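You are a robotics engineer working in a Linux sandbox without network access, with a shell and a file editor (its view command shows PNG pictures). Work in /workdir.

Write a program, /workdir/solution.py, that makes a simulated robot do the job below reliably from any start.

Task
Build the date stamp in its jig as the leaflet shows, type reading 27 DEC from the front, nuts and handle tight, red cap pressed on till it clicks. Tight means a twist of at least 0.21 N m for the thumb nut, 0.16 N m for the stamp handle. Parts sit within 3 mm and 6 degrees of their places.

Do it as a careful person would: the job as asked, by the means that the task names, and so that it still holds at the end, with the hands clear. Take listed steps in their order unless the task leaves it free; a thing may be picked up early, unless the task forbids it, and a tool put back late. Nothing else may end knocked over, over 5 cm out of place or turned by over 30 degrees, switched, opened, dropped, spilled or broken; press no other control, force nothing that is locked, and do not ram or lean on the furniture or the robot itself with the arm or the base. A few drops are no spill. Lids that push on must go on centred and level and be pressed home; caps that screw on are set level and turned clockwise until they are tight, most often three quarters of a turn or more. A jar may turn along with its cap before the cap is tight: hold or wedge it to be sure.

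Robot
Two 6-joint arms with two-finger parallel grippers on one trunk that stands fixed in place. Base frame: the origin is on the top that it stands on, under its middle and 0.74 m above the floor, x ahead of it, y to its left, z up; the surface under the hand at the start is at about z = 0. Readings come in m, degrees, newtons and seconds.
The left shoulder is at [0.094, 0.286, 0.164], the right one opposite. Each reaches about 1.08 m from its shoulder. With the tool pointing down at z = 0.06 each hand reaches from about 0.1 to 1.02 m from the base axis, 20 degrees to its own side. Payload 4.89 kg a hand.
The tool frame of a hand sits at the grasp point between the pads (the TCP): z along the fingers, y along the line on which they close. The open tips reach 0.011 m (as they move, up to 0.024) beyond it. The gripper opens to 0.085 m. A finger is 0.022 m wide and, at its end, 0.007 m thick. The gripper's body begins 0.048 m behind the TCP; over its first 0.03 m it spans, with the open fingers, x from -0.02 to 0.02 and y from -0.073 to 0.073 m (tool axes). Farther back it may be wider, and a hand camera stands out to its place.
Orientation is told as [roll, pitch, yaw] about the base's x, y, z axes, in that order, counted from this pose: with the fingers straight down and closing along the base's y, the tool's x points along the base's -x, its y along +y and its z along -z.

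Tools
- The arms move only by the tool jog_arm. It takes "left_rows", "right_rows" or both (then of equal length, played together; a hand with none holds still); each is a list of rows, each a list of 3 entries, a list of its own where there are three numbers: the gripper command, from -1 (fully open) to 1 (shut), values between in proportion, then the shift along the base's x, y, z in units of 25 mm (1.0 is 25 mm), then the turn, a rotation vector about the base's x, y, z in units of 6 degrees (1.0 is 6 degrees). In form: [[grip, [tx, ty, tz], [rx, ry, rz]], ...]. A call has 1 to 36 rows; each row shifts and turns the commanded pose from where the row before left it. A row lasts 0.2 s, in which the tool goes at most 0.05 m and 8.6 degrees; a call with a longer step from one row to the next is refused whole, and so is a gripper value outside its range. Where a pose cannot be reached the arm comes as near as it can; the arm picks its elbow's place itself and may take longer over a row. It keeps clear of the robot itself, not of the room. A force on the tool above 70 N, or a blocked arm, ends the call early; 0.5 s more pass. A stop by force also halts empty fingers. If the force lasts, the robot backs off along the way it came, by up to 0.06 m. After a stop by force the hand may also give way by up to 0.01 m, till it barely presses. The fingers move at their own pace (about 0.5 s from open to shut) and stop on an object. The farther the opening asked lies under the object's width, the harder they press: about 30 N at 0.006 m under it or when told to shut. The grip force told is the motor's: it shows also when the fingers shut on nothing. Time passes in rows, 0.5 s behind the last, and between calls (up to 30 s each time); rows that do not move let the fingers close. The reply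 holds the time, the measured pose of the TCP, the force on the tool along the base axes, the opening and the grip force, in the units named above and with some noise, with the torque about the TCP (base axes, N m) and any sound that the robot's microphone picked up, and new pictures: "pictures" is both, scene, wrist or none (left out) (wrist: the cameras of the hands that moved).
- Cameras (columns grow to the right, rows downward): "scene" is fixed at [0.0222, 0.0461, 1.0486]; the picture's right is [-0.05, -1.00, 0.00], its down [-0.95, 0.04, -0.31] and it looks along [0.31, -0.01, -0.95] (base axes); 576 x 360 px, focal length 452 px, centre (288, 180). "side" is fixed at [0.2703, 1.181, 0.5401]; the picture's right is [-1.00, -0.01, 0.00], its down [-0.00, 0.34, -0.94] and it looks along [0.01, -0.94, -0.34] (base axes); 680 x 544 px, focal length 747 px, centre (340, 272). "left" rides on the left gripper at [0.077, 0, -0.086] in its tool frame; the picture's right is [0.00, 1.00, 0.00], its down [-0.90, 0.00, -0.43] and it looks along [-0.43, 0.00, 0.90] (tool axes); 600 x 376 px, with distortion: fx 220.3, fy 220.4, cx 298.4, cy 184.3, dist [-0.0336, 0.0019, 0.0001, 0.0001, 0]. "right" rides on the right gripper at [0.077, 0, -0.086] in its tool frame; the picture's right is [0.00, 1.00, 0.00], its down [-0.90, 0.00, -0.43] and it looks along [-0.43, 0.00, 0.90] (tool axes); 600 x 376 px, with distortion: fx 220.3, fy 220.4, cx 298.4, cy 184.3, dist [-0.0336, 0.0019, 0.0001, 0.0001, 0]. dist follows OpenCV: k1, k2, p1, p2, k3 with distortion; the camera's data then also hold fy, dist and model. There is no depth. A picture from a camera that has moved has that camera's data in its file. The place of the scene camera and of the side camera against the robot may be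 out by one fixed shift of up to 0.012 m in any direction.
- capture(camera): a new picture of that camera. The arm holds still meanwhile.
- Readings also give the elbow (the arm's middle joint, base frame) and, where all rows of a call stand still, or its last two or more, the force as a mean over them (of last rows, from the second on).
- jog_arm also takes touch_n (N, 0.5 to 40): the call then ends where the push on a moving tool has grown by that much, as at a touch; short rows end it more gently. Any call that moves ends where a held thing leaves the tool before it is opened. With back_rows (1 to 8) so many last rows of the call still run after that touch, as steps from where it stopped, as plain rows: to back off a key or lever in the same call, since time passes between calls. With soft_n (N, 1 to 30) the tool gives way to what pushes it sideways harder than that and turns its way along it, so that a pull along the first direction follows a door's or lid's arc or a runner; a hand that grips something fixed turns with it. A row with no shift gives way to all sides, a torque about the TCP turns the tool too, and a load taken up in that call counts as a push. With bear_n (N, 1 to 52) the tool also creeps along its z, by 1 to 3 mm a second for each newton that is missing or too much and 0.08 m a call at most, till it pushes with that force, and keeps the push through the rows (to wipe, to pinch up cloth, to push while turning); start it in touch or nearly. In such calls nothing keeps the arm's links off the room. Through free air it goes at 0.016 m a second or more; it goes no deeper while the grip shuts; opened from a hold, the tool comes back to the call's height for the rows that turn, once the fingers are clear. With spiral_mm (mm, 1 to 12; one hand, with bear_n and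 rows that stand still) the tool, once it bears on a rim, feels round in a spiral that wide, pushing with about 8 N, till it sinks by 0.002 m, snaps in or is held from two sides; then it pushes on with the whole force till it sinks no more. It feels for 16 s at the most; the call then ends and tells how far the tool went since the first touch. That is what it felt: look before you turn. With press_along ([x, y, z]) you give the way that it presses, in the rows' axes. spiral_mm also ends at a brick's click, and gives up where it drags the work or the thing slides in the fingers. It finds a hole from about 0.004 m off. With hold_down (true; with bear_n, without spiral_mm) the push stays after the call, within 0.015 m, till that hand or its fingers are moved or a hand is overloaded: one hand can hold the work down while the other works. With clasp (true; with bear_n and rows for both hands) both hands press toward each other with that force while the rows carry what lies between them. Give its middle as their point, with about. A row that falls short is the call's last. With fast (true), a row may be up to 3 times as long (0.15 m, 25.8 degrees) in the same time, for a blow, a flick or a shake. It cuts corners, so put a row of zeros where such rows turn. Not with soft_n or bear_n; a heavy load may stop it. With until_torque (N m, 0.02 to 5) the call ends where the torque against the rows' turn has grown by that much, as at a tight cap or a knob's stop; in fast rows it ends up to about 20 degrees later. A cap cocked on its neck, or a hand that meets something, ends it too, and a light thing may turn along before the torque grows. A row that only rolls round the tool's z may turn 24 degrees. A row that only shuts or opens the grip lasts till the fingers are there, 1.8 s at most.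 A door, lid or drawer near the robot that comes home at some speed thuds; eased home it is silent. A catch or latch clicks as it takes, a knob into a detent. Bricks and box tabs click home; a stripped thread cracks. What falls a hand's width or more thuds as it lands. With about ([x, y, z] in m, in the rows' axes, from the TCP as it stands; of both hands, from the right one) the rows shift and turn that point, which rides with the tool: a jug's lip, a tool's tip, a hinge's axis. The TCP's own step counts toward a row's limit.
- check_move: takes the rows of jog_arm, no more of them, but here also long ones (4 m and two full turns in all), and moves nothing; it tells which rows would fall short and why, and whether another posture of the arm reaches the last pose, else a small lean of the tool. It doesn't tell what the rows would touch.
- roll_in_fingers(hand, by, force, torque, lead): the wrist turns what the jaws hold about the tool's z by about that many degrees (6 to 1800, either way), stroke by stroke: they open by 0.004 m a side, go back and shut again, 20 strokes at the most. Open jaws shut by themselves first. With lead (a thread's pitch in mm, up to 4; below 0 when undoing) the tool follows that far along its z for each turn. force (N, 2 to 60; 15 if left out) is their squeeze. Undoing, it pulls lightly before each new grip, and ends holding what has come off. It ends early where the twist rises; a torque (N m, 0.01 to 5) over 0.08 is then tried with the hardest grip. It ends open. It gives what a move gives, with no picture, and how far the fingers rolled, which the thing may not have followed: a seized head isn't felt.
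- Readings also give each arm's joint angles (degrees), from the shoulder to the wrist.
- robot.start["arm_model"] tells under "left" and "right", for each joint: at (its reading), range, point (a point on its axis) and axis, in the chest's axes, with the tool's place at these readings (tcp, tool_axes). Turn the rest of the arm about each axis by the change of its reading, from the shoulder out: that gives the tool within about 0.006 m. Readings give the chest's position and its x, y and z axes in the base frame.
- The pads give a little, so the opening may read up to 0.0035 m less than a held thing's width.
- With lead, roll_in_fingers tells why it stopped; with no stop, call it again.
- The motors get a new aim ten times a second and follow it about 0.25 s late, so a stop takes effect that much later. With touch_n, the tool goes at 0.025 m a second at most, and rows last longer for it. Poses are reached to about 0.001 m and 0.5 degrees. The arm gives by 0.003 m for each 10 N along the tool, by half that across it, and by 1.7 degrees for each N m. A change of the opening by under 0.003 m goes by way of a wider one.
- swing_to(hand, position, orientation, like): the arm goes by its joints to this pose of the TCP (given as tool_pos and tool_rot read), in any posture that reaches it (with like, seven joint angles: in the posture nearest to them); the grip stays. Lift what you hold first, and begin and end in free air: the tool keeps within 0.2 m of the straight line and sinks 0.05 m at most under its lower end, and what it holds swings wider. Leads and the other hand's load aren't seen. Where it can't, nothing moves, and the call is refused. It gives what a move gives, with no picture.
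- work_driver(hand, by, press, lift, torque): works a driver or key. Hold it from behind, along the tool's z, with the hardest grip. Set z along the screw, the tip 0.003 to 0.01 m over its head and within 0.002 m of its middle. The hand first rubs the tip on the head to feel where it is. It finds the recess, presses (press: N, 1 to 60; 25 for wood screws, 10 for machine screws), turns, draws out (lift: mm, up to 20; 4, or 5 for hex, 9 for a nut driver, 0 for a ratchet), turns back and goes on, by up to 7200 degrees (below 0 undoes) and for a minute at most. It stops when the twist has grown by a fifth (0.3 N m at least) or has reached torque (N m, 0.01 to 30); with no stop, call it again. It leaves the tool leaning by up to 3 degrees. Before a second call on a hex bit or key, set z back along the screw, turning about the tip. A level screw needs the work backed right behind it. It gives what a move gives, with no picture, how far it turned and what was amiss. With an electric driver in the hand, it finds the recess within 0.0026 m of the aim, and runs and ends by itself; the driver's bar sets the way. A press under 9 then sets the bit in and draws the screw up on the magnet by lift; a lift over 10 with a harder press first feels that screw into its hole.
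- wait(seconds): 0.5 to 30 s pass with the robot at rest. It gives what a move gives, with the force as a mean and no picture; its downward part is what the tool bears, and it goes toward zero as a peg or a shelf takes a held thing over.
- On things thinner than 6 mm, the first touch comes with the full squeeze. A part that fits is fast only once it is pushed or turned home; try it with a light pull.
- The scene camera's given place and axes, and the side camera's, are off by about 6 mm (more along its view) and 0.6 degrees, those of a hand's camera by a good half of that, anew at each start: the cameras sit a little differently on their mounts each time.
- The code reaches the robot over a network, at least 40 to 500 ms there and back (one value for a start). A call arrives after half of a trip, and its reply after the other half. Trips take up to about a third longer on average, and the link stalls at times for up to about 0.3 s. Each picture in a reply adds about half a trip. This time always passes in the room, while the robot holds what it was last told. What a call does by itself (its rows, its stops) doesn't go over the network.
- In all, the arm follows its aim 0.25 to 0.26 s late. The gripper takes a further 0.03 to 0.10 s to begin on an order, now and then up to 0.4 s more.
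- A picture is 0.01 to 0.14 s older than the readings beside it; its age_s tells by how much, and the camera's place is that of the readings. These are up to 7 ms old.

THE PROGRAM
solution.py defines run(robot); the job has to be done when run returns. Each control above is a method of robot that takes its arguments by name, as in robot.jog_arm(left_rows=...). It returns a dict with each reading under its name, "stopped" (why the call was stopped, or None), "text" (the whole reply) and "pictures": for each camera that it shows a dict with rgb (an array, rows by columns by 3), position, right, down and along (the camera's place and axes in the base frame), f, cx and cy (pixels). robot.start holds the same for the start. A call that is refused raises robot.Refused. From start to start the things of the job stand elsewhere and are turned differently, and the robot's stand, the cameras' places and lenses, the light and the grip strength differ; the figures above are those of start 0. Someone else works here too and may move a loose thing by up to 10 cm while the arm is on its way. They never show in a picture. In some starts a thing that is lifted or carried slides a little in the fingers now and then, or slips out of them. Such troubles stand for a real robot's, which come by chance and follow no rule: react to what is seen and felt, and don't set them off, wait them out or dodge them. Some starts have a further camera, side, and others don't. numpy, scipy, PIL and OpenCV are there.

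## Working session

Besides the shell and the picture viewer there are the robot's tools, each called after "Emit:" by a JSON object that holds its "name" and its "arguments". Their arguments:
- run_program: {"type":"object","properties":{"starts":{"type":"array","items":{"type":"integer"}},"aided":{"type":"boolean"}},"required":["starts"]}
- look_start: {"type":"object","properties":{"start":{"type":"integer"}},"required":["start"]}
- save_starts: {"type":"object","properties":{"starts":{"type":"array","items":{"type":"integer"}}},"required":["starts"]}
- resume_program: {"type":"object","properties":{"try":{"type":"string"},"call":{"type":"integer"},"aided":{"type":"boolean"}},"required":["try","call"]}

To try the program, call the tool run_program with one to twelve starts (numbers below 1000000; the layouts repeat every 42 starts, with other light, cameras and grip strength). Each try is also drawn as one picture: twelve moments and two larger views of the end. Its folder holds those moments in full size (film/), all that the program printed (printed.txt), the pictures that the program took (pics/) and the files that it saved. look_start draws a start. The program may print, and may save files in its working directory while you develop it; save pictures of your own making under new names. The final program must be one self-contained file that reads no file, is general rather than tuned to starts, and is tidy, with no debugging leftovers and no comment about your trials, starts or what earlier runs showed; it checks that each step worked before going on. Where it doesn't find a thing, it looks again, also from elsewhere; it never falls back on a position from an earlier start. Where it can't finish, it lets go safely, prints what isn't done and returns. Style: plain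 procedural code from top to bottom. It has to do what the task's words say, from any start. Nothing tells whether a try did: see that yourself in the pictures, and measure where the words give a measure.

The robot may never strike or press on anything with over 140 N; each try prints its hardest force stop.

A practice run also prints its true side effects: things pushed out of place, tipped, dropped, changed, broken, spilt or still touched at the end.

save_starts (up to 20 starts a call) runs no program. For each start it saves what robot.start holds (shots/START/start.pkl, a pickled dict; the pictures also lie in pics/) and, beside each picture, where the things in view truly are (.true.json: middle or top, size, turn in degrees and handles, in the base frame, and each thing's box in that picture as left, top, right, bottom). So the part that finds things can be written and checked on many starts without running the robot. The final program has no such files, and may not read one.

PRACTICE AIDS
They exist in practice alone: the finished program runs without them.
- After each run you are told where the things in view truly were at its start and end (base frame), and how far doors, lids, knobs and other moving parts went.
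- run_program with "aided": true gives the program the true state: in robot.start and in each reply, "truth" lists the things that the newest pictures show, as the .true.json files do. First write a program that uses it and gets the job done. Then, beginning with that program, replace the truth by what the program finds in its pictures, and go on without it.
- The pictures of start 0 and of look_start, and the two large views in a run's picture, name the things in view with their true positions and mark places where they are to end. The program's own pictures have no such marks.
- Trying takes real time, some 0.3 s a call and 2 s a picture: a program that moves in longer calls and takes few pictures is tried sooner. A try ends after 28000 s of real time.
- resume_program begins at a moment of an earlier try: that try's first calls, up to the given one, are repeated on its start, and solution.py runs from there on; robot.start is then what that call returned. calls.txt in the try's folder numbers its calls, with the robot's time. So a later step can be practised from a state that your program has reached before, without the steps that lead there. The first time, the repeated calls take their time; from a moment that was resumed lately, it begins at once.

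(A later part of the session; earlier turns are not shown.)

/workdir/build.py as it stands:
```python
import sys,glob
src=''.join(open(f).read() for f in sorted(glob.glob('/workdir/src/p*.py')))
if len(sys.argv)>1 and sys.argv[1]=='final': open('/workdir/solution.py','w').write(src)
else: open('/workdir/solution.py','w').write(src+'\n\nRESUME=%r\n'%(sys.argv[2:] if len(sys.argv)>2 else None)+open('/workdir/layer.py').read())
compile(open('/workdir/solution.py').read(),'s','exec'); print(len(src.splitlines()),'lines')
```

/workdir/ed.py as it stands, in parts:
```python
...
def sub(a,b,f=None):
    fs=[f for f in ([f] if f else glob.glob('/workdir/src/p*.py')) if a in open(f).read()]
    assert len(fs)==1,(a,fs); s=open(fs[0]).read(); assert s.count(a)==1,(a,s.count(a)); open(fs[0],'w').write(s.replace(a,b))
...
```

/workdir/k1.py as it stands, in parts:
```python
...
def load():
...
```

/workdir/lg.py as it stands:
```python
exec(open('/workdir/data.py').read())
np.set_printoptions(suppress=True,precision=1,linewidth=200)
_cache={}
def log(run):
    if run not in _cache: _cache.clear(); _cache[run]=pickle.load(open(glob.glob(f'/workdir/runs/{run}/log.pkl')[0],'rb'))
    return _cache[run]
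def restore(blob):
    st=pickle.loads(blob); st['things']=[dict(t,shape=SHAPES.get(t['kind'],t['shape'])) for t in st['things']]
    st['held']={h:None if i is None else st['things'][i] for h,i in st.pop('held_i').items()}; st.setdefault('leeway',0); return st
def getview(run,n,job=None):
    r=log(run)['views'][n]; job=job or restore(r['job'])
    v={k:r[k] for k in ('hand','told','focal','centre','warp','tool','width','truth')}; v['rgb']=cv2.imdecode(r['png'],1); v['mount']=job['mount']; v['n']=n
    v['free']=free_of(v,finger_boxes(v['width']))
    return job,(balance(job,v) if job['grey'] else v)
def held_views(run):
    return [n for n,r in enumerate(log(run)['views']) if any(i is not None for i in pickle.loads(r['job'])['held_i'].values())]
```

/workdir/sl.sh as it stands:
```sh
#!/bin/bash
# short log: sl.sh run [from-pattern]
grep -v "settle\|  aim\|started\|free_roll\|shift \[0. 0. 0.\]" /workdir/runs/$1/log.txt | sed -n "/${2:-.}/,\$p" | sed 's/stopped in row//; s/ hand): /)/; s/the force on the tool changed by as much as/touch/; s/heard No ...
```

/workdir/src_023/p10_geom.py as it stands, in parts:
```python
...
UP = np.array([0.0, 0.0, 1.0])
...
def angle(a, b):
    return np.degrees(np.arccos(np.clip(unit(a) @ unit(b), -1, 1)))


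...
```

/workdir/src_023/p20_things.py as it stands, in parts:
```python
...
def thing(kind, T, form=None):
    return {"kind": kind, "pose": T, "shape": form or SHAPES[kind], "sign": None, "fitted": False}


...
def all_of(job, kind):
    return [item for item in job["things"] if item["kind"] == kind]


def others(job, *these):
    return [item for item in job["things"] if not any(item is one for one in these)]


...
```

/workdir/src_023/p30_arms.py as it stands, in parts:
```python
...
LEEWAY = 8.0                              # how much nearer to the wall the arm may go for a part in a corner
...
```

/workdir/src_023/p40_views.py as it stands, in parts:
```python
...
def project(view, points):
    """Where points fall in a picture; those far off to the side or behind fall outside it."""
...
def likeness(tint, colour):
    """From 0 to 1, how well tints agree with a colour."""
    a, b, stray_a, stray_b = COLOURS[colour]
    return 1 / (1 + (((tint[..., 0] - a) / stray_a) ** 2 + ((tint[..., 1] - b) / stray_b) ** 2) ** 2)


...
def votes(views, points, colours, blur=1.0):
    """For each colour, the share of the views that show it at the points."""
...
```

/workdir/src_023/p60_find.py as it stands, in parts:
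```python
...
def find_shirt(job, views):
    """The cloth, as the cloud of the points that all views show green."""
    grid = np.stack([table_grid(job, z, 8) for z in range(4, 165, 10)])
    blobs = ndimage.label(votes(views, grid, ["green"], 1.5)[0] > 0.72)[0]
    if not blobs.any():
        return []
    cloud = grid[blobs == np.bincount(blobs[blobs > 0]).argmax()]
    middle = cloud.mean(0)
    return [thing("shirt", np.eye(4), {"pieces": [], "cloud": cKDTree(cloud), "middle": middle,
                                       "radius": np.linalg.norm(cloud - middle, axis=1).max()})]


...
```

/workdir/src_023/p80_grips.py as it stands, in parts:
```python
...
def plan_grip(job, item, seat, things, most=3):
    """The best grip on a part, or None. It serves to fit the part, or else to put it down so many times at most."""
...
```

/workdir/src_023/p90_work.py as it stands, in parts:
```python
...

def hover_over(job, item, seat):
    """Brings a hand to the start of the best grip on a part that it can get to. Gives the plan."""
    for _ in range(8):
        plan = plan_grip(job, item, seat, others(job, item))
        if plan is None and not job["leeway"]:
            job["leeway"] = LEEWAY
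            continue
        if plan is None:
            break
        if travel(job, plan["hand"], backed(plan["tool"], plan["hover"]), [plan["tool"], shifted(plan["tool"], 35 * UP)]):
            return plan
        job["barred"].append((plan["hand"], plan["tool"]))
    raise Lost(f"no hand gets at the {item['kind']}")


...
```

```bash
cd /workdir; cat > t30.py <<'E'
exec(open('/workdir/lg.py').read())
run='025_start139'
ims=[]
for n in (28,29,66,68):
    job,v=getview(run,n)
    im=v['rgb'].copy()
    sh=all_of(job,'shirt')[0]['shape']['cloud'].data
    im2=im.copy()
    for p,z in zip(project(v,sh),sh[:,2]): cv2.circle(im2,(int(p[0]),int(p[1])),0,(255,int(z*1.5),0),-1)
    ims.append(np.vstack([im,im2]))
    print(n,sh.min(0),sh.max(0),len(sh),np.sort(np.linalg.norm(sh[:,:2]-(440,99),axis=1))[:3])
    for z in range(4,165,20):
        s=sh[sh[:,2]==z]
        if len(s): print('  z',z,len(s),'nearest %.0f'%np.linalg.norm(s[:,:2]-(440,99),axis=1).min(),end='')
    print()
cv2.imwrite('v/a.png',np.hstack(ims[:3])[...,::-1])
E
python3 t30.py
```

```text
28 [456. -46.   4.] [712. 290. 164.] 6266 [16.  17.5 17.5]
  z 4 579 nearest 32  z 24 588 nearest 24  z 44 571 nearest 25  z 64 502 nearest 24  z 84 423 nearest 18  z 104 321 nearest 16  z 124 189 nearest 25  z 144 77 nearest 40  z 164 2 nearest 112
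29 [456. -46.   4.] [712. 290. 164.] 6266 [16.  17.5 17.5]
  z 4 579 nearest 32  z 24 588 nearest 24  z 44 571 nearest 25  z 64 502 nearest 24  z 84 423 nearest 18  z 104 321 nearest 16  z 124 189 nearest 25  z 144 77 nearest 40  z 164 2 nearest 112
66 [456. -52.   4.] [680. 244. 164.] 6073 [16.  21.9 24. ]
  z 4 520 nearest 32  z 24 551 nearest 25  z 44 526 nearest 24  z 64 492 nearest 24  z 84 426 nearest 22  z 104 323 nearest 24  z 124 202 nearest 28  z 144 96 nearest 48  z 164 29 nearest 104
68 [456. -52.   4.] [680. 244. 164.] 6073 [16.  21.9 24. ]
  z 4 520 nearest 32  z 24 551 nearest 25  z 44 526 nearest 24  z 64 492 nearest 24  z 84 426 nearest 22  z 104 323 nearest 24  z 124 202 nearest 28  z 144 96 nearest 48  z 164 29 nearest 104
```

View /workdir/v/a.png

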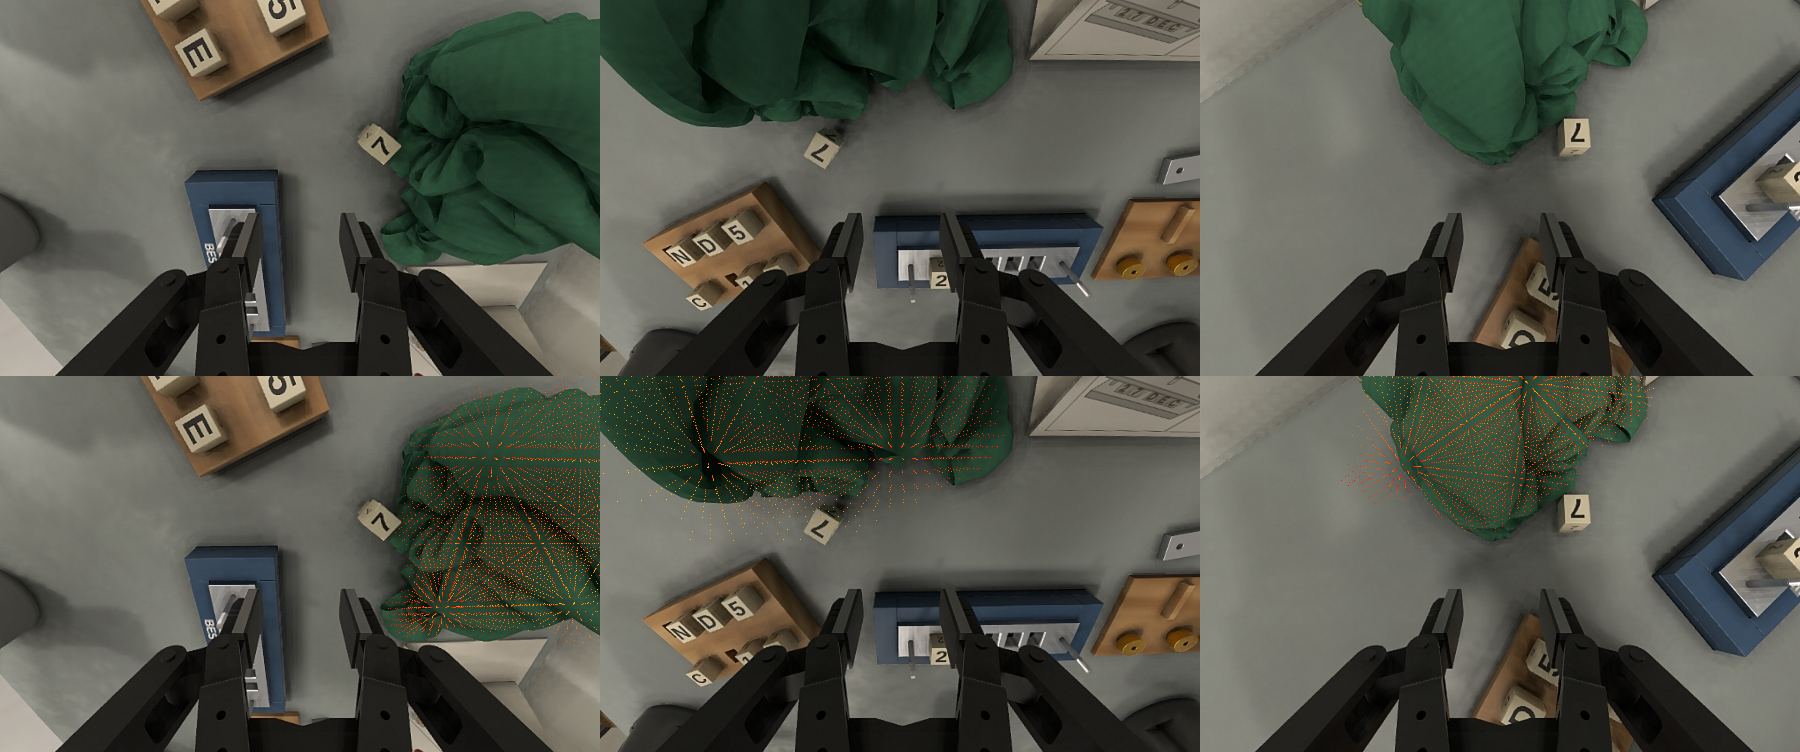

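```bash
cd /workdir; cat > t31.py <<'E'
exec(open('/workdir/lg.py').read())
import json
for f in sorted(glob.glob('shots/*/pics/*.true.json'))[:400:25]:
    d=json.load(open(f)); d=d['things'] if isinstance(d,dict) else d
    for t in d:
        if 'shirt' in t['name']: print(f,{k:v for k,v in t.items() if k!='box'})
run='025_start139'
for n in (29,34,48,53,67):
  for top in (164,104,94,84):
    job,v=getview(run,n)
    sh=all_of(job,'shirt')[0]; c=sh['shape']['cloud'].data; sh['shape']=dict(sh['shape'],cloud=cKDTree(c[c[:,2]<=top]))
    it=[b for b in all_of(job,'block') if b['sign']=='7'][0]
    seat={'base':all_of(job,'frame')[0],'place':(-29,0,14),'sign':'7'}
    r=plan_grip(job,it,seat,others(job,it))
    print(n,top,r and (r['hand'],r['direct'],round(r['cost'],1),r['opening'],round(angle(r['tool'][:3,2],-UP))))
E
python3 t31.py
```

```text
shots/0/pics/000_left.true.json {'name': 'green staff t-shirt', 'centre': [0.557, 0.193, 0.044], 'corners': [[0.466, 0.264, 0.003], [0.492, 0.045, 0.007], [0.641, 0.092, 0.002], [0.62, 0.268, 0.061]], 'top_z': 0.144}
shots/14/pics/000_right.true.json {'name': 'green staff t-shirt', 'centre': [0.557, 0.193, 0.044], 'corners': [[0.466, 0.264, 0.003], [0.492, 0.045, 0.007], [0.641, 0.092, 0.002], [0.62, 0.268, 0.061]], 'top_z': 0.144}
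shots/2/pics/000_scene.true.json {'name': 'green staff t-shirt', 'centre': [0.457, 0.093, 0.044], 'corners': [[0.366, 0.164, 0.003], [0.392, -0.055, 0.007], [0.541, -0.008, 0.002], [0.52, 0.168, 0.061]], 'top_z': 0.144}
shots/25/pics/000_side.true.json {'name': 'green staff t-shirt', 'centre': [0.557, 0.193, 0.044], 'corners': [[0.466, 0.264, 0.003], [0.492, 0.045, 0.007], [0.641, 0.092, 0.002], [0.62, 0.268, 0.061]], 'top_z': 0.144}
shots/31/pics/000_left.true.json {'name': 'green staff t-shirt', 'centre': [0.557, 0.143, 0.044], 'corners': [[0.466, 0.214, 0.003], [0.492, -0.005, 0.007], [0.641, 0.042, 0.002], [0.62, 0.218, 0.061]], 'top_z': 0.144}
shots/37/pics/000_right.true.json {'name': 'green staff t-shirt', 'centre': [0.457, 0.193, 0.044], 'corners': [[0.366, 0.264, 0.003], [0.392, 0.045, 0.007], [0.541, 0.092, 0.002], [0.52, 0.268, 0.061]], 'top_z': 0.144}
shots/5/pics/000_scene.true.json {'name': 'green staff t-shirt', 'centre': [0.507, 0.143, 0.044], 'corners': [[0.416, 0.214, 0.003], [0.442, -0.005, 0.007], [0.591, 0.042, 0.002], [0.57, 0.218, 0.061]], 'top_z': 0.144}
29 164 None
29 104 None
29 94 None
29 84 None
34 164 None
34 104 None
34 94 None
34 84 None
48 164 None
48 104 None
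48 94 None
48 84 None
53 164 None
53 104 None
53 94 None
53 84 None
67 164 ('left', False, np.float64(17.6), 28, 35)
67 104 ('left', False, np.float64(17.6), 28, 35)
67 94 ('left', False, np.float64(17.6), 28, 35)
67 84 ('left', False, np.float64(17.6), 28, 35)
```

```bash
cd /workdir; cat > t31.py <<'E'
exec(open('/workdir/lg.py').read())
def trim(job,views):
    for shirt in all_of(job,'shirt'):
        cloud=shirt['shape']['cloud'].data
        for view in views:
            cloud=cloud[votes([view],cloud,['table'],1.5)[0]<0.4]
        shirt['shape']['cloud']=cKDTree(cloud)
run='025_start139'
ims=[]
for n in (29,34,48,53,67):
    job,v=getview(run,n)
    it=[b for b in all_of(job,'block') if b['sign']=='7'][0]
    sh=all_of(job,'shirt')[0]; n0=sh['shape']['cloud'].n
    trim(job,[v,getview(run,n-1)[1]])
    seat={'base':all_of(job,'frame')[0],'place':(-29,0,14),'sign':'7'}
    r=plan_grip(job,it,seat,others(job,it))
    print(n,n0,sh['shape']['cloud'].n,r and (r['hand'],r['direct'],round(r['cost'],1),r['opening'],round(angle(r['tool'][:3,2],-UP))))
    c=sh['shape']['cloud'].data
    for z in range(4,165,20):
        s=c[c[:,2]==z]
        if len(s): print('  z',z,len(s),'nearest %.0f'%np.linalg.norm(s[:,:2]-(440,99),axis=1).min(),end='')
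    print()
    if n in (29,34,48):
      ims.append(np.vstack([np.hstack([getview(run,k)[1]['rgb'],np.dstack([255*likeness(getview(run,k)[1]['tint'],c) for c in ('table','green','cream')]).astype(np.uint8)]) for k in (n,n-1)]))
cv2.imwrite('v/a.png',ims[0][...,::-1])
E
python3 t31.py
```

```text
29 6266 6082 ('right', False, np.float64(20.2), 28, 45)
  z 4 579 nearest 32  z 24 586 nearest 24  z 44 562 nearest 28  z 64 479 nearest 32  z 84 403 nearest 18  z 104 301 nearest 35  z 124 178 nearest 40  z 144 72 nearest 40  z 164 2 nearest 112
34 6266 6073 ('right', False, np.float64(20.2), 28, 45)
  z 4 579 nearest 32  z 24 586 nearest 24  z 44 558 nearest 28  z 64 478 nearest 32  z 84 402 nearest 18  z 104 301 nearest 35  z 124 178 nearest 40  z 144 72 nearest 48  z 164 2 nearest 112
48 6576 6487 None
  z 4 551 nearest 32  z 24 611 nearest 25  z 44 579 nearest 18  z 64 543 nearest 18  z 84 443 nearest 18  z 104 312 nearest 18  z 124 202 nearest 16  z 144 101 nearest 24  z 164 27 nearest 88
53 6576 6493 None
  z 4 551 nearest 32  z 24 611 nearest 25  z 44 579 nearest 24  z 64 544 nearest 18  z 84 443 nearest 18  z 104 315 nearest 17  z 124 204 nearest 16  z 144 100 nearest 24  z 164 27 nearest 88
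67 6073 5746 ('left', False, np.float64(17.6), 28, 35)
  z 4 510 nearest 32  z 24 531 nearest 25  z 44 494 nearest 29  z 64 447 nearest 32  z 84 397 nearest 28  z 104 305 nearest 33  z 124 193 nearest 40  z 144 94 nearest 48  z 164 29 nearest 104
```

View /workdir/v/a.png

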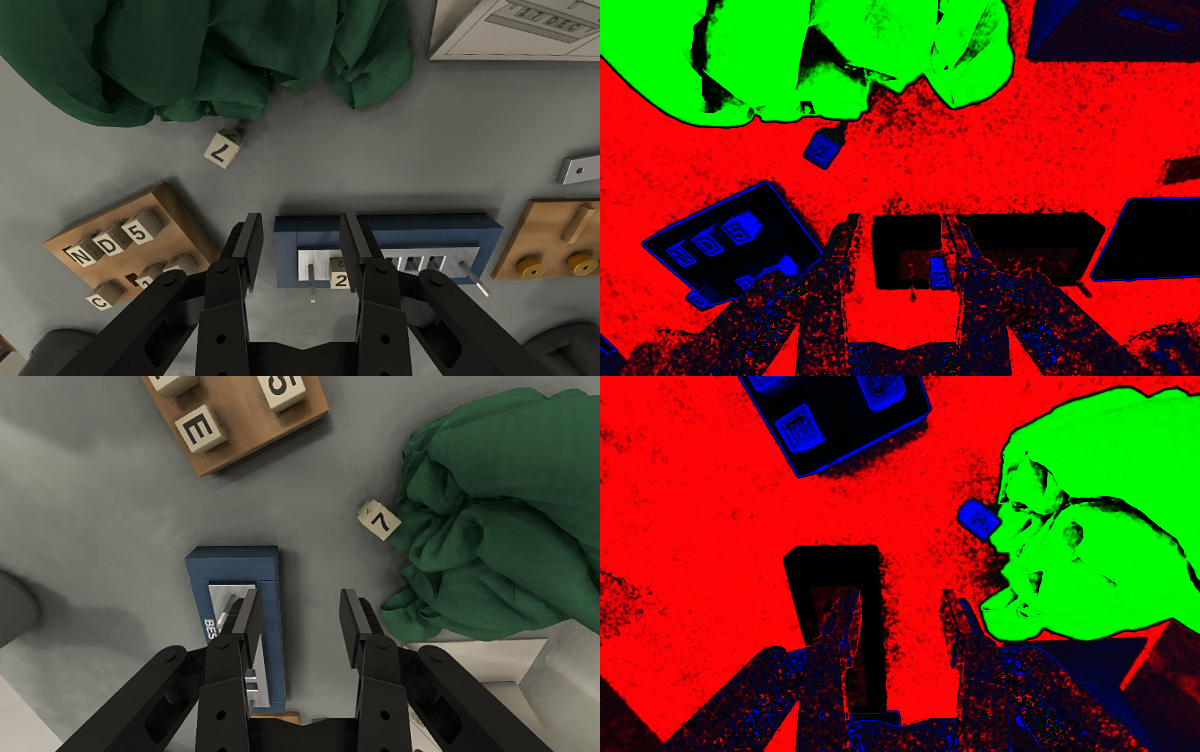

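```bash
cd /workdir; cat > t31.py <<'E'
exec(open('/workdir/lg.py').read())
run='025_start139'
for n in (29,48,67):
  for its in (1,2,3):
    job,v=getview(run,n)
    it=[b for b in all_of(job,'block') if b['sign']=='7'][0]
    sh=all_of(job,'shirt')[0]; c=sh['shape']['cloud'].data
    idx=np.round((c-c.min(0))/(8,8,10)).astype(int); vol=np.zeros(idx.max(0)+1,bool); vol[tuple(idx.T)]=1
    vol=ndimage.binary_erosion(vol,np.ones((3,3,1)),iterations=its)
    sh['shape']['cloud']=cKDTree(c[vol[tuple(idx.T)]])
    seat={'base':all_of(job,'frame')[0],'place':(-29,0,14),'sign':'7'}
    r=plan_grip(job,it,seat,others(job,it))
    print(n,its,len(c),sh['shape']['cloud'].n,r and (r['hand'],r['direct'],round(r['cost'],1),r['opening'],round(angle(r['tool'][:3,2],-UP))))
E
python3 t31.py;  ./sl.sh 025_start136 "==== step top plate" 200 | sed -n '1,/step left/p' | grep -v "^\[[0-9]* [0-9]*s\]        " | head -70
```

```text
29 1 6266 3498 ('left', False, np.float64(10.8), 36, 35)
29 2 6266 1649 ('left', False, np.float64(7.2), 42, 12)
29 3 6266 635 ('left', True, np.float64(-0.2), 42, 0)
48 1 6576 3712 ('left', False, np.float64(10.8), 38, 35)
48 2 6576 1811 ('left', False, np.float64(9.1), 42, 35)
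48 3 6576 758 ('left', True, np.float64(-0.0), 42, 0)
67 1 6073 3864 ('left', False, np.float64(10.7), 36, 24)
67 2 6073 2247 ('left', False, np.float64(7.2), 42, 12)
67 3 6073 1157 ('left', True, np.float64(-0.2), 42, 0)
[227 284s] ==== step top plate real 393 cpu 22
[233 291s]  sits_right v[53, 54] True [0.2 0.2 0. ]  ERR [0.4 0.3 0. ] tilt 0 dyaw 0.0
[233 291s]  sits_right v[53, 54] True [ 0.3 -0.2  0. ]  ERR [0.6 0.7 0. ] tilt 0 dyaw -0.1
[233 291s]  sits_right v[53, 54] True [0.1 0.  0.5]  ERR [0.4 0.5 0. ] tilt 0 dyaw 0.4
[233 291s]  sits_right v[53, 54] True [ 0.3 -0.2  0.6]  ERR [0.5 0.3 0. ] tilt 0 dyaw -0.6
[233 291s]  sits_right v[53, 54] True [0.3 0.1 0.2]  ERR [0.4 0.2 0. ] tilt 0 dyaw 0.2
[233 291s] == install top plate
[233 291s]  plan cpu 0.6 right direct=True plain=True w28 open46 cost1.3 lean 0 roll 72 grip [-20.    0.   25.1]
[241 301s]  sight v[55, 56] plate at [ 382.3 -240.1   16.7] tilt 0 s0.74  ERR [-0.7 -1.1  0.7] tilt 10 dyaw 0.8 cpu 0.5
[241 301s]  plan cpu 0.3 right direct=True plain=True w28 open44 cost3.1 lean 0 roll 72 grip [-20.    0.   26.2]
[245 305s]  confirm plate at [ 382.2 -239.6   17.3] tilt 0 s0.72  ERR [-0.8 -0.6  1.3] tilt 10 dyaw 0.7
[249 312s] grasp raised the fingers missed the plate
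[259 321s] search_near cpu 2 [ 382.2 -239.6   17.3] ['plate at [ 409.  -245.6   10.5] tilt 0 s0.76']
[259 321s]  plan cpu 0.1 right direct=True plain=True w28 open44 cost0.5 lean 0 roll -103 grip [ 0.   0.  25.1]
[265 328s]  sight v[61, 62] plate at [ 408.5 -245.3   10.5] tilt 0 s0.75  ERR [-0.5 -0.3 -0.5] tilt 0 dyaw 0.4 cpu 0.5
[265 328s]  plan cpu 0.1 right direct=True plain=True w28 open44 cost0.4 lean 0 roll -103 grip [ 0.   0.  25.1]
[269 332s] confirm raised the plate has moved
[269 332s] grasp raised the plate has moved
[309 367s] survey cpu 10 {'left': 609, 'right': -633, 'back': 711} views 76
[309 367s]  plan cpu 0.1 right direct=True plain=True w28 open46 cost-0.0 lean 0 roll -111 grip [ 0.   0.  25.1]
[315 382s]  sight v[76, 77] plate at [ 434.8 -186.5   10.5] tilt 0 s0.75  ERR [-0.2  0.5 -0.5] tilt 0 dyaw 0.5 cpu 0.4
[315 382s]  plan cpu 0.1 right direct=True plain=True w28 open46 cost-0.2 lean 0 roll -111 grip [ 0.   0.  25.1]
[319 387s]  confirm plate at [ 434.8 -186.7   10.5] tilt 0 s0.76  ERR [-0.2  0.3 -0.5] tilt 0 dyaw 0.4
[322 392s]  grasp width 27.9 in_hand [-0.7  0.  24.8]
[339 413s]    stop jog_arm {'touch_n': 8}  15 (right)touch  F [-0.9, -0.2, 1.5] Tz -0.01 z 78.7  
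[339 417s]  lower_onto True
[348 425s]  sits_right v[81, 82] True [1.1 1.  0.6]  ERR [ 0.4  0.1 -0.5] tilt 0 dyaw -0.5
[348 425s] ==== step left thumb nut real 583 cpu 38
```

```bash
cd /workdir; ./sl.sh 025_start138 "==== step right thumb" 200 | sed -n '1,/step handle/p' | grep -v "^\[[0-9]* [0-9]*s\]        " | head -70
```

```text
[395 483s] ==== step right thumb nut real 764 cpu 32
[395 483s] == install right thumb nut
[395 483s]  plan cpu 0.4 right direct=False plain=False w28 open46 cost6.4 lean 12 roll 42 grip [ 0.7  3.9 28.7]
[401 489s]  sight v[75, 76] nut at [ 229.9 -254.6   15.5] tilt 0 s0.76  ERR [-0.1  0.4 -0.5] tilt 0 cpu 0.1
[401 489s]  plan cpu 0.5 right direct=False plain=False w28 open46 cost6.4 lean 12 roll 39 grip [ 0.7  3.9 28.7]
[405 492s]  confirm nut at [ 229.9 -254.6   15.5] tilt 0 s0.77  ERR [-0.1  0.4 -0.5] tilt 0
[410 499s] grasp raised the fingers missed the nut
[420 506s] search_near cpu 0 [ 229.9 -254.6   15.5] ['nut at [ 282.7 -314.4   15.5] tilt 0 s0.76']
[420 506s]  plan cpu 1.2 right direct=False plain=False w28 open40 cost9.3 lean 12 roll 54 grip [-4.9 -8.5 27.5]
[426 512s]  sight v[81, 82] nut at [ 283.  -313.7   15.5] tilt 0 s0.77  ERR [-0.   0.3 -0.5] tilt 0 cpu 0.2
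[426 512s]  plan cpu 1.2 right direct=False plain=False w28 open46 cost9.3 lean 24 roll 49 grip [ -7.  -12.1  27. ]
[430 515s]  confirm nut at [ 283.  -313.7   15.5] tilt 0 s0.78  ERR [ 0.   0.3 -0.5] tilt 0
[433 520s]  grasp width 26.0 in_hand [ 2.3 -0.  31.2]
[438 527s]    stop jog_arm {'touch_n': 4}  13 (right)touch  F [0.6, 0.0, 0.4] Tz 0.03 z 27.4  
[441 533s]  set_down [ 353.6 -460.5   55.4] cpu 0.2
[441 533s]  plan cpu 0.1 right direct=True plain=True w28 open46 cost-0.3 lean 0 roll 100 grip [ 0.   0.  29.1]
[447 542s]  sight v[84, 85] nut at [ 341.  -483.7    7.5] tilt 0 s0.87  ERR [-0.   0.3 -0.5] tilt 0 cpu 0.1
[447 542s]  plan cpu 0.1 right direct=True plain=True w28 open46 cost-0.3 lean 0 roll -163 grip [ 0.   0.  29.1]
[451 544s]  confirm nut at [ 340.9 -483.6    7.5] tilt 0 s0.86  ERR [-0.1  0.4 -0.5] tilt 0
[454 549s]  grasp width 25.8 in_hand [-0.2  0.  28.1]
[467 571s]    stop jog_arm {'touch_n': 4}  9 (right)touch   F [0.5, 1.3, -0.7] Tz 0.01 z 95.9  
[467 574s]  lower_onto True
[493 647s]  run_down 5.0 z 91.3
[503 661s]  sits_right v[89, 90] True [1.2 1.4 0. ]  ERR [0.7 0.5 0.9] tilt 0
[503 661s] ==== step handle real 1089 cpu 39
```

```bash
cd /workdir; cat ed.py; cat > e1.py <<'E'
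exec(open('/workdir/ed.py').read())
sub('''    """The cloth, as the cloud of the points that all views show green."""''',
    '''    """The cloth, as the cloud of the points that all views show green; also without its soft outer layer."""''')
sub('''    cloud = grid[blobs == np.bincount(blobs[blobs > 0]).argmax()]
    middle = cloud.mean(0)
    return [thing("shirt", np.eye(4), {"pieces": [], "cloud": cKDTree(cloud), "middle": middle,
''','''    cloth = blobs == np.bincount(blobs[blobs > 0]).argmax()
    cloud, core = grid[cloth], grid[ndimage.binary_erosion(cloth, np.ones((1, 3, 3)))]
    middle = cloud.mean(0)
    return [thing("shirt", np.eye(4), {"pieces": [], "cloud": cKDTree(cloud), "core": cKDTree(core), "middle": middle,
''')
sub('''def hover_over(job, item, seat):
    """Brings a hand to the start of the best grip on a part that it can get to. Gives the plan."""
    for _ in range(8):
        plan = plan_grip(job, item, seat, others(job, item))
        if plan is None and not job["leeway"]:
            job["leeway"] = LEEWAY
            continue
''','''def allow_leeway(job):
    """Lets the arm go a little nearer to the wall, and the hand brush the cloth."""
    job["leeway"] = LEEWAY
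    for shirt in all_of(job, "shirt"):
        shirt["shape"]["cloud"] = shirt["shape"]["core"]


def hover_over(job, item, seat):
    """Brings a hand to the start of the best grip on a part that it can get to. Gives the plan."""
    for attempt in range(8):
        plan = plan_grip(job, item, seat, others(job, item))
        if plan is None or attempt == 3:
            allow_leeway(job)
            plan = plan_grip(job, item, seat, others(job, item))
''')
E
python3 e1.py; python3 build.py
```

```text
import glob
def sub(a,b,f=None):
    fs=[f for f in ([f] if f else glob.glob('/workdir/src/p*.py')) if a in open(f).read()]
    assert len(fs)==1,(a,fs); s=open(fs[0]).read(); assert s.count(a)==1,(a,s.count(a)); open(fs[0],'w').write(s.replace(a,b))
def cut(a,b,new):
    "replace from a up to (not including) b; b None = end of file"
    fs=[f for f in glob.glob('/workdir/src/p*.py') if a in open(f).read()]; assert len(fs)==1,(a,fs)
    s=open(fs[0]).read(); i=s.index(a); j=len(s) if b is None else s.index(b,i+1); open(fs[0],'w').write(s[:i]+new+s[j:])
1872 lines
```

Emit:
{"name": "run_program", "arguments": {"starts": [143,144,145,147,148,149,150,151], "aided": true}}

```text
start 143: the program ran to its end; ended at 1458 s after 1123 calls; force stops 0; side effects: none; picture: runs/026_start143/film.png
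truly, at the start (base frame, m): type block letter c middle [0.28, 0.297, 0.026], turned -90.0 degrees; type block seven middle [0.156, 0.193, 0.02], turned -7.0 degrees; type block letter e middle [0.28, 0.183, 0.026], turned -90.0 degrees; type block two middle [0.433, 0.264, 0.02], turned 166.0 degrees; type block letter d middle [0.34, 0.221, 0.026], turned -90.0 degrees; stamp top plate middle [0.424, -0.237, 0.015], turned -53.0 degrees; thumb nut middle [0.263, -0.208, 0.016], turned -40.0 degrees; thumb nut middle [0.28, -0.255, 0.016], turned -90.0 degrees; stamp handle middle [0.28, -0.315, 0.045], turned -90.0 degrees; red handle cap middle [0.28, -0.373, 0.016], turned -90.0 degrees; date stamp leaflet middle [0.605, -0.275, 0.133], turned -90.0 degrees; green staff t-shirt middle [0.557, 0.143, 0.044]; stamp parts board middle [0.31, -0.285, 0.011], turned -90.0 degrees; stamp frame middle [0.31, -0.005, 0.048], turned -90.0 degrees; type block letter n middle [0.34, 0.259, 0.026], turned -90.0 degrees; blue stamp jig middle [0.31, -0.005, 0.014], turned -90.0 degrees
truly, at the end (base frame, m): type block letter c middle [0.309, -0.057, 0.034], turned -90.0 degrees; type block seven middle [0.31, 0.025, 0.034], turned -90.0 degrees; type block letter e middle [0.309, -0.033, 0.034], turned -90.0 degrees; type block two middle [0.309, 0.049, 0.034], turned -90.0 degrees; type block letter d middle [0.31, -0.009, 0.034], turned -90.0 degrees; stamp top plate middle [0.31, -0.004, 0.064], turned 90.0 degrees; thumb nut middle [0.309, 0.078, 0.069], turned 65.0 degrees; thumb nut middle [0.309, -0.086, 0.069], turned -54.0 degrees; stamp handle middle [0.31, -0.004, 0.099], turned 95.0 degrees; red handle cap middle [0.31, -0.004, 0.137], turned -74.0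 degrees; date stamp leaflet middle [0.605, -0.275, 0.133], turned -90.0 degrees; type block letter n middle [0.34, 0.259, 0.026], turned -90.0 degrees; stamp parts board middle [0.31, -0.285, 0.011], turned -90.0 degrees; type case middle [0.31, 0.24, 0.013], turned -90.0 degrees; type block one middle [0.28, 0.221, 0.026], turned -90.0 degrees; type block five middle [0.341, 0.183, 0.026], turned -90.0 degrees
type block 2: fitted
type block 7: fitted
type block D: fitted
type block E: fitted
type block C: fitted
top plate: fitted
left thumb nut: fitted
right thumb nut: fitted
handle: fitted
red cap: the cap is not where it was; looking again
red cap: the cap has moved; looking again
red cap: the cap is not where it was; looking again
red cap: the cap is not where it was; looking again
Stopped: the red cap is not in sight. Not done: red cap.

start 144: the program ran to its end; ended at 825 s after 562 calls; force stops 0; side effects: none; picture: runs/026_start144/film.png
truly, at the start (base frame, m): type block letter c middle [0.33, 0.297, 0.026], turned -90.0 degrees; type block seven middle [0.242, 0.17, 0.02], turned -157.0 degrees; type block letter e middle [0.33, 0.183, 0.026], turned -90.0 degrees; type block two middle [0.264, 0.279, 0.02], turned 169.0 degrees; type block letter d middle [0.39, 0.221, 0.026], turned -90.0 degrees; stamp top plate middle [0.447, -0.314, 0.011], turned -77.0 degrees; thumb nut middle [0.32, -0.194, 0.016], turned -88.0 degrees; thumb nut middle [0.338, -0.242, 0.016], turned -34.0 degrees; stamp handle middle [0.325, -0.312, 0.045], turned -88.0 degrees; red handle cap middle [0.327, -0.37, 0.016], turned -88.0 degrees; date stamp leaflet middle [0.613, -0.25, 0.133], turned -95.0 degrees; green staff t-shirt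 middle [0.607, 0.143, 0.044]; stamp parts board middle [0.354, -0.281, 0.011], turned -88.0 degrees; type block letter n middle [0.39, 0.259, 0.026], turned -90.0 degrees; stamp frame middle [0.36, -0.005, 0.048], turned -90.0 degrees; blue stamp jig middle [0.36, -0.005, 0.014], turned -90.0 degrees
truly, at the end (base frame, m): type block letter c middle [0.36, -0.058, 0.034], turned -90.0 degrees; type block seven middle [0.36, 0.025, 0.034], turned -90.0 degrees; type block letter e middle [0.36, -0.033, 0.034], turned -90.0 degrees; type block two middle [0.359, 0.049, 0.034], turned -90.0 degrees; type block letter d middle [0.36, -0.009, 0.034], turned -90.0 degrees; stamp top plate middle [0.36, -0.004, 0.064], turned 90.0 degrees; thumb nut middle [0.359, 0.078, 0.069], turned 17.0 degrees; thumb nut middle [0.36, -0.086, 0.069], turned 44.0 degrees; stamp handle middle [0.36, -0.004, 0.099], turned 143.0 degrees; red handle cap middle [0.36, -0.004, 0.136], turned -32.0 degrees; type block letter n middle [0.39, 0.259, 0.026], turned -90.0 degrees; stamp parts board middle [0.353, -0.281, 0.011], turned -87.0 degrees; date stamp leaflet middle [0.613, -0.25, 0.133], turned -95.0 degrees; type block one middle [0.33, 0.221, 0.026], turned -90.0 degrees; type case middle [0.36, 0.24, 0.013], turned -90.0 degrees; type block five middle [0.39, 0.183, 0.026], turned -90.0 degrees
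type block 2: fitted
type block 7: fitted
type block D: fitted
type block E: fitted
type block C: fitted
top plate: fitted
left thumb nut: fitted
right thumb nut: fitted
handle: fitted
red cap: fitted

start 145: the program ran to its end; ended at 1134 s after 614 calls; force stops 0; side effects: none; picture: runs/026_start145/film.png
truly, at the start (base frame, m): type block letter c middle [0.351, 0.334, 0.026], turned -94.0 degrees; type block seven middle [0.252, 0.287, 0.02], turned 124.0 degrees; type block letter e middle [0.343, 0.22, 0.026], turned -94.0 degrees; type block two middle [0.385, 0.384, 0.02], turned 39.0 degrees; type block letter d middle [0.406, 0.254, 0.026], turned -94.0 degrees; stamp top plate middle [0.458, -0.222, 0.015], turned -107.0 degrees; thumb nut middle [0.33, -0.143, 0.016], turned -91.0 degrees; thumb nut middle [0.329, -0.2, 0.016], turned -91.0 degrees; stamp handle middle [0.334, -0.299, 0.045], turned -49.0 degrees; red handle cap middle [0.323, -0.365, 0.008], turned -102.0 degrees; date stamp leaflet middle [0.627, -0.298, 0.133], turned -89.0 degrees; green staff t-shirt middle [0.607, 0.193, 0.044]; stamp frame middle [0.36, 0.045, 0.048], turned -90.0 degrees; blue stamp jig middle [0.36, 0.045, 0.014], turned -90.0 degrees; stamp parts board middle [0.358, -0.231, 0.011], turned -91.0 degrees; type block letter n middle [0.408, 0.292, 0.026], turned -94.0 degrees
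truly, at the end (base frame, m): type block letter c middle [0.36, -0.008, 0.034], turned -90.0 degrees; type block seven middle [0.359, 0.074, 0.034], turned -90.0 degrees; type block letter e middle [0.36, 0.015, 0.034], turned -90.0 degrees; type block two middle [0.359, 0.098, 0.034], turned -90.0 degrees; type block letter d middle [0.36, 0.039, 0.034], turned -90.0 degrees; stamp top plate middle [0.36, 0.045, 0.064], turned -90.0 degrees; thumb nut middle [0.36, 0.127, 0.069], turned -168.0 degrees; thumb nut middle [0.36, -0.037, 0.069], turned -63.0 degrees; stamp handle middle [0.36, 0.045, 0.099], turned 161.0 degrees; red handle cap middle [0.36, 0.045, 0.136], turned -30.0 degrees; type block letter n middle [0.408, 0.292, 0.026], turned -94.0 degrees; type block one middle [0.345, 0.258, 0.026], turned -94.0 degrees; date stamp leaflet middle [0.627, -0.298, 0.133], turned -89.0 degrees; type case middle [0.377, 0.275, 0.013], turned -94.0 degrees; stamp parts board middle [0.358, -0.231, 0.011], turned -91.0 degrees; type block five middle [0.403, 0.216, 0.026], turned -94.0 degrees
type block 2: fitted
type block 7: fitted
type block D: fitted
type block E: fitted
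type block C: fitted
top plate: fitted
left thumb nut: the fingers missed the nut; looking again
left thumb nut: fitted
right thumb nut: fitted
handle: fitted
red cap: fitted

start 147: the program ran to its end; ended at 1114 s after 644 calls; force stops 0; side effects: none; picture: runs/026_start147/film.png
truly, at the start (base frame, m): type block letter c middle [0.369, 0.312, 0.026], turned -94.0 degrees; type block seven middle [0.307, 0.337, 0.02], turned -94.0 degrees; type block letter e middle [0.361, 0.198, 0.026], turned -94.0 degrees; type block two middle [0.468, 0.119, 0.02], turned -118.0 degrees; type block letter d middle [0.424, 0.232, 0.026], turned -94.0 degrees; stamp top plate middle [0.248, -0.308, 0.011], turned -111.0 degrees; thumb nut middle [0.329, -0.211, 0.016], turned -105.0 degrees; thumb nut middle [0.33, -0.255, 0.016], turned -90.0 degrees; stamp handle middle [0.33, -0.315, 0.045], turned -90.0 degrees; red handle cap middle [0.36, -0.437, 0.008], turned -63.0 degrees; date stamp leaflet middle [0.601, -0.261, 0.133], turned -104.0 degrees; green staff t-shirt middle [0.607, 0.143, 0.044]; type block letter n middle [0.426, 0.27, 0.026], turned -94.0 degrees; type block five middle [0.421, 0.194, 0.026], turned -94.0 degrees; type case middle [0.395, 0.253, 0.013], turned -94.0 degrees; type block one middle [0.364, 0.236, 0.026], turned -94.0 degrees
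truly, at the end (base frame, m): type block letter c middle [0.36, -0.059, 0.034], turned -90.0 degrees; type block seven middle [0.361, 0.023, 0.034], turned -90.0 degrees; type block letter e middle [0.36, -0.035, 0.034], turned -90.0 degrees; type block two middle [0.36, 0.048, 0.034], turned -90.0 degrees; type block letter d middle [0.36, -0.01, 0.034], turned -90.0 degrees; stamp top plate middle [0.361, -0.005, 0.064], turned -90.0 degrees; thumb nut middle [0.36, 0.076, 0.069], turned 156.0 degrees; thumb nut middle [0.36, -0.088, 0.069], turned 87.0 degrees; stamp handle middle [0.361, -0.005, 0.099], turned 133.0 degrees; red handle cap middle [0.361, -0.005, 0.136], turned -64.0 degrees; date stamp leaflet middle [0.601, -0.261, 0.133], turned -104.0 degrees; type block letter n middle [0.426, 0.27, 0.026], turned -94.0 degrees; stamp parts board middle [0.36, -0.285, 0.011], turned -90.0 degrees; type block one middle [0.364, 0.236, 0.026], turned -94.0 degrees; type case middle [0.395, 0.253, 0.013], turned -94.0 degrees; type block five middle [0.421, 0.194, 0.026], turned -94.0 degrees
type block 2: fitted
type block 7: fitted
type block D: fitted
type block E: no hand gets at the block; looking again
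type block E: no hand gets at the block; looking again
type block E: fitted
type block C: fitted
top plate: fitted
left thumb nut: fitted
right thumb nut: fitted
handle: fitted
red cap: fitted

start 148: the program ran to its end; ended at 1314 s after 843 calls; force stops 0; side effects: none; picture: runs/026_start148/film.png
truly, at the start (base frame, m): type block letter c middle [0.227, 0.195, 0.026], turned -87.0 degrees; type block seven middle [0.155, 0.204, 0.02], turned 79.0 degrees; type block letter e middle [0.234, 0.081, 0.026], turned -87.0 degrees; type block two middle [0.164, 0.257, 0.02], turned 126.0 degrees; type block letter d middle [0.292, 0.122, 0.026], turned -87.0 degrees; stamp top plate middle [0.301, -0.469, 0.025], turned -102.0 degrees; thumb nut middle [0.23, -0.297, 0.016], turned -90.0 degrees; thumb nut middle [0.23, -0.355, 0.016], turned -90.0 degrees; stamp handle middle [0.23, -0.415, 0.045], turned -90.0 degrees; red handle cap middle [0.214, -0.469, 0.016], turned -104.0 degrees; green staff t-shirt middle [0.507, 0.043, 0.044]; light switch rocker middle [0.686, 0.35, 0.453], turned to 7.0 degrees (shut -7.0, open 7.0); stamp parts board middle [0.26, -0.385, 0.011], turned -90.0 degrees; type block five middle [0.294, 0.085, 0.026], turned -87.0 degrees; type block letter n middle [0.29, 0.16, 0.026], turned -87.0 degrees
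truly, at the end (base frame, m): type block letter c middle [0.26, -0.159, 0.034], turned -90.0 degrees; type block seven middle [0.26, -0.077, 0.034], turned -90.0 degrees; type block letter e middle [0.261, -0.135, 0.034], turned -90.0 degrees; type block two middle [0.259, -0.052, 0.034], turned -90.0 degrees; type block letter d middle [0.26, -0.111, 0.034], turned -90.0 degrees; stamp top plate middle [0.26, -0.105, 0.064], turned -90.0 degrees; thumb nut middle [0.26, -0.187, 0.069], turned -177.0 degrees; thumb nut middle [0.26, -0.023, 0.069], turned 74.0 degrees; stamp handle middle [0.26, -0.105, 0.099], turned -139.0 degrees; red handle cap middle [0.26, -0.105, 0.136], turned 73.0 degrees; date stamp leaflet middle [0.511, -0.401, 0.133], turned -85.0 degrees; light switch rocker middle [0.686, 0.35, 0.453], turned to 7.0 degrees (shut -7.0, open 7.0); stamp parts board middle [0.26, -0.386, 0.011], turned -90.0 degrees; type block letter n middle [0.288, 0.161, 0.026], turned -87.0 degrees; stamp frame middle [0.26, -0.105, 0.048], turned -90.0 degrees; blue stamp jig middle [0.26, -0.105, 0.014], turned -90.0 degrees
truly, parts that move: light switch rocker turns from -7 (shut) to 7 (open) degrees: 7 at the start, 7 to 7 on the way, 7 at the end
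type block 2: fitted
type block 7: fitted
type block D: fitted
type block E: fitted
type block C: fitted
top plate: fitted
left thumb nut: the nut slipped out of the fingers; looking again
left thumb nut: fitted
right thumb nut: the nut slipped out of the fingers; looking again
right thumb nut: the nut slipped out of the fingers; looking again
right thumb nut: fitted
handle: fitted
red cap: fitted

start 149: the program ran to its end; ended at 988 s after 654 calls; force stops 0; side effects: none; picture: runs/026_start149/film.png
truly, at the start (base frame, m): type block letter c middle [0.23, 0.247, 0.026], turned -90.0 degrees; type block seven middle [0.36, 0.194, 0.02], turned 16.0 degrees; type block letter e middle [0.23, 0.133, 0.026], turned -90.0 degrees; type block two middle [0.145, 0.005, 0.02], turned 89.0 degrees; type block letter d middle [0.29, 0.171, 0.026], turned -90.0 degrees; stamp top plate middle [0.326, -0.324, 0.022], turned 81.0 degrees; thumb nut middle [0.243, -0.259, 0.016], turned 175.0 degrees; thumb nut middle [0.227, -0.301, 0.016], turned -91.0 degrees; stamp handle middle [0.226, -0.361, 0.045], turned -91.0 degrees; red handle cap middle [0.232, -0.44, 0.016], turned 107.0 degrees; date stamp leaflet middle [0.509, -0.373, 0.133], turned -101.0 degrees; green staff t-shirt middle [0.507, 0.093, 0.044]; type block letter n middle [0.29, 0.209, 0.026], turned -90.0 degrees; type block five middle [0.29, 0.133, 0.026], turned -90.0 degrees; type case middle [0.26, 0.19, 0.013], turned -90.0 degrees; type block one middle [0.23, 0.171, 0.026], turned -90.0 degrees
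truly, at the end (base frame, m): type block letter c middle [0.261, -0.108, 0.034], turned -90.0 degrees; type block seven middle [0.26, -0.025, 0.034], turned -90.0 degrees; type block letter e middle [0.261, -0.084, 0.034], turned -90.0 degrees; type block two middle [0.26, -0.002, 0.034], turned -90.0 degrees; type block letter d middle [0.26, -0.06, 0.034], turned -90.0 degrees; stamp top plate middle [0.261, -0.055, 0.064], turned 90.0 degrees; thumb nut middle [0.26, 0.027, 0.069], turned 149.0 degrees; thumb nut middle [0.261, -0.137, 0.069], turned -62.0 degrees; stamp handle middle [0.261, -0.055, 0.099], turned 72.0 degrees; red handle cap middle [0.261, -0.055, 0.136], turned -161.0 degrees; date stamp leaflet middle [0.509, -0.373, 0.133], turned -101.0 degrees; stamp parts board middle [0.256, -0.331, 0.011], turned -91.0 degrees; type block letter n middle [0.29, 0.209, 0.026], turned -90.0 degrees; type case middle [0.26, 0.19, 0.013], turned -90.0 degrees; type block one middle [0.23, 0.171, 0.026], turned -90.0 degrees; type block five middle [0.29, 0.133, 0.026], turned -90.0 degrees
type block 2: fitted
type block 7: fitted
type block D: fitted
type block E: fitted
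type block C: fitted
top plate: fitted
left thumb nut: fitted
right thumb nut: fitted
handle: fitted
red cap: fitted

start 150: the program ran to its end; ended at 1192 s after 761 calls; force stops 0; side effects: none; picture: runs/026_start150/film.png
truly, at the start (base frame, m): type block letter c middle [0.289, 0.263, 0.026], turned -93.0 degrees; type block seven middle [0.41, 0.128, 0.02], turned 140.0 degrees; type block letter e middle [0.284, 0.149, 0.026], turned -93.0 degrees; type block two middle [0.133, -0.031, 0.02], turned 64.0 degrees; type block letter d middle [0.346, 0.184, 0.026], turned -93.0 degrees; stamp top plate middle [0.201, -0.241, 0.011], turned 81.0 degrees; thumb nut middle [0.263, -0.244, 0.016], turned 10.0 degrees; thumb nut middle [0.28, -0.305, 0.016], turned -90.0 degrees; stamp handle middle [0.28, -0.365, 0.045], turned -90.0 degrees; red handle cap middle [0.28, -0.423, 0.016], turned -90.0 degrees; date stamp leaflet middle [0.573, -0.359, 0.133], turned -83.0 degrees; green staff t-shirt middle [0.557, 0.093, 0.044]; type block letter n middle [0.347, 0.222, 0.026], turned -93.0 degrees; type block five middle [0.344, 0.146, 0.026], turned -93.0 degrees; type case middle [0.317, 0.204, 0.013], turned -93.0 degrees; type block one middle [0.286, 0.187, 0.026], turned -93.0 degrees
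truly, at the end (base frame, m): type block letter c middle [0.309, -0.107, 0.034], turned -90.0 degrees; type block seven middle [0.309, -0.025, 0.034], turned -90.0 degrees; type block letter e middle [0.309, -0.084, 0.034], turned -90.0 degrees; type block two middle [0.309, -0.001, 0.034], turned -90.0 degrees; type block letter d middle [0.309, -0.06, 0.034], turned -90.0 degrees; stamp top plate middle [0.309, -0.054, 0.064], turned 90.0 degrees; thumb nut middle [0.309, 0.028, 0.069], turned -49.0 degrees; thumb nut middle [0.309, -0.136, 0.069], turned 158.0 degrees; stamp handle middle [0.309, -0.054, 0.099], turned -180.0 degrees; red handle cap middle [0.309, -0.054, 0.136], turned -27.0 degrees; date stamp leaflet middle [0.573, -0.359, 0.133], turned -83.0 degrees; stamp parts board middle [0.31, -0.334, 0.011], turned -90.0 degrees; type block letter n middle [0.347, 0.222, 0.026], turned -93.0 degrees; light switch rocker middle [0.736, 0.4, 0.453], turned to 7.0 degrees (shut -7.0, open 7.0); type case middle [0.316, 0.205, 0.013], turned -93.0 degrees; type block one middle [0.285, 0.187, 0.026], turned -93.0 degrees
truly, parts that move: light switch rocker turns from -7 (shut) to 7 (open) degrees: 7 at the start, 7 to 7 on the way, 7 at the end
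type block 2: the block slipped out of the fingers; looking again
type block 2: fitted
type block 7: fitted
type block D: fitted
type block E: fitted
type block C: fitted
top plate: the plate slipped out of the fingers; looking again
top plate: fitted
left thumb nut: fitted
right thumb nut: the nut slipped out of the fingers; looking again
right thumb nut: fitted
handle: fitted
red cap: fitted

start 151: the program ran to its end; ended at 1033 s after 671 calls; force stops 0; side effects: none; picture: runs/026_start151/film.png
truly, at the start (base frame, m): type block letter c middle [0.305, 0.353, 0.026], turned -94.0 degrees; type block seven middle [0.434, 0.345, 0.02], turned -78.0 degrees; type block letter e middle [0.269, 0.2, 0.02], turned -74.0 degrees; type block two middle [0.212, 0.222, 0.02], turned 9.0 degrees; type block letter d middle [0.434, 0.088, 0.02], turned 27.0 degrees; stamp top plate middle [0.205, -0.134, 0.011], turned 80.0 degrees; thumb nut middle [0.28, -0.147, 0.016], turned -90.0 degrees; thumb nut middle [0.28, -0.205, 0.016], turned -90.0 degrees; stamp handle middle [0.277, -0.339, 0.045], turned -147.0 degrees; red handle cap middle [0.276, -0.429, 0.008], turned -156.0 degrees; green staff t-shirt middle [0.557, 0.193, 0.044]; date stamp leaflet middle [0.575, -0.296, 0.133], turned -88.0 degrees; type block letter n middle [0.362, 0.311, 0.026], turned -94.0 degrees; type block five middle [0.356, 0.235, 0.026], turned -94.0 degrees; type case middle [0.33, 0.294, 0.013], turned -94.0 degrees; type block one middle [0.299, 0.277, 0.026], turned -94.0 degrees
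truly, at the end (base frame, m): type block letter c middle [0.311, -0.008, 0.034], turned -90.0 degrees; type block seven middle [0.31, 0.074, 0.034], turned -90.0 degrees; type block letter e middle [0.311, 0.016, 0.034], turned -90.0 degrees; type block two middle [0.31, 0.097, 0.034], turned -90.0 degrees; type block letter d middle [0.31, 0.039, 0.034], turned -90.0 degrees; stamp top plate middle [0.31, 0.045, 0.064], turned 90.0 degrees; thumb nut middle [0.31, 0.127, 0.069], turned 34.0 degrees; thumb nut middle [0.311, -0.037, 0.069], turned -2.0 degrees; stamp handle middle [0.31, 0.045, 0.099], turned 47.0 degrees; red handle cap middle [0.31, 0.045, 0.136], turned -106.0 degrees; date stamp leaflet middle [0.575, -0.296, 0.133], turned -88.0 degrees; type block letter n middle [0.362, 0.311, 0.026], turned -94.0 degrees; type block one middle [0.299, 0.277, 0.026], turned -94.0 degrees; type case middle [0.33, 0.294, 0.013], turned -94.0 degrees; type block five middle [0.356, 0.235, 0.026], turned -94.0 degrees; stamp parts board middle [0.31, -0.235, 0.011], turned -90.0 degrees
type block 2: fitted
type block 7: fitted
type block D: fitted
type block E: fitted
type block C: fitted
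top plate: fitted
left thumb nut: fitted
right thumb nut: fitted
handle: fitted
red cap: fitted
```

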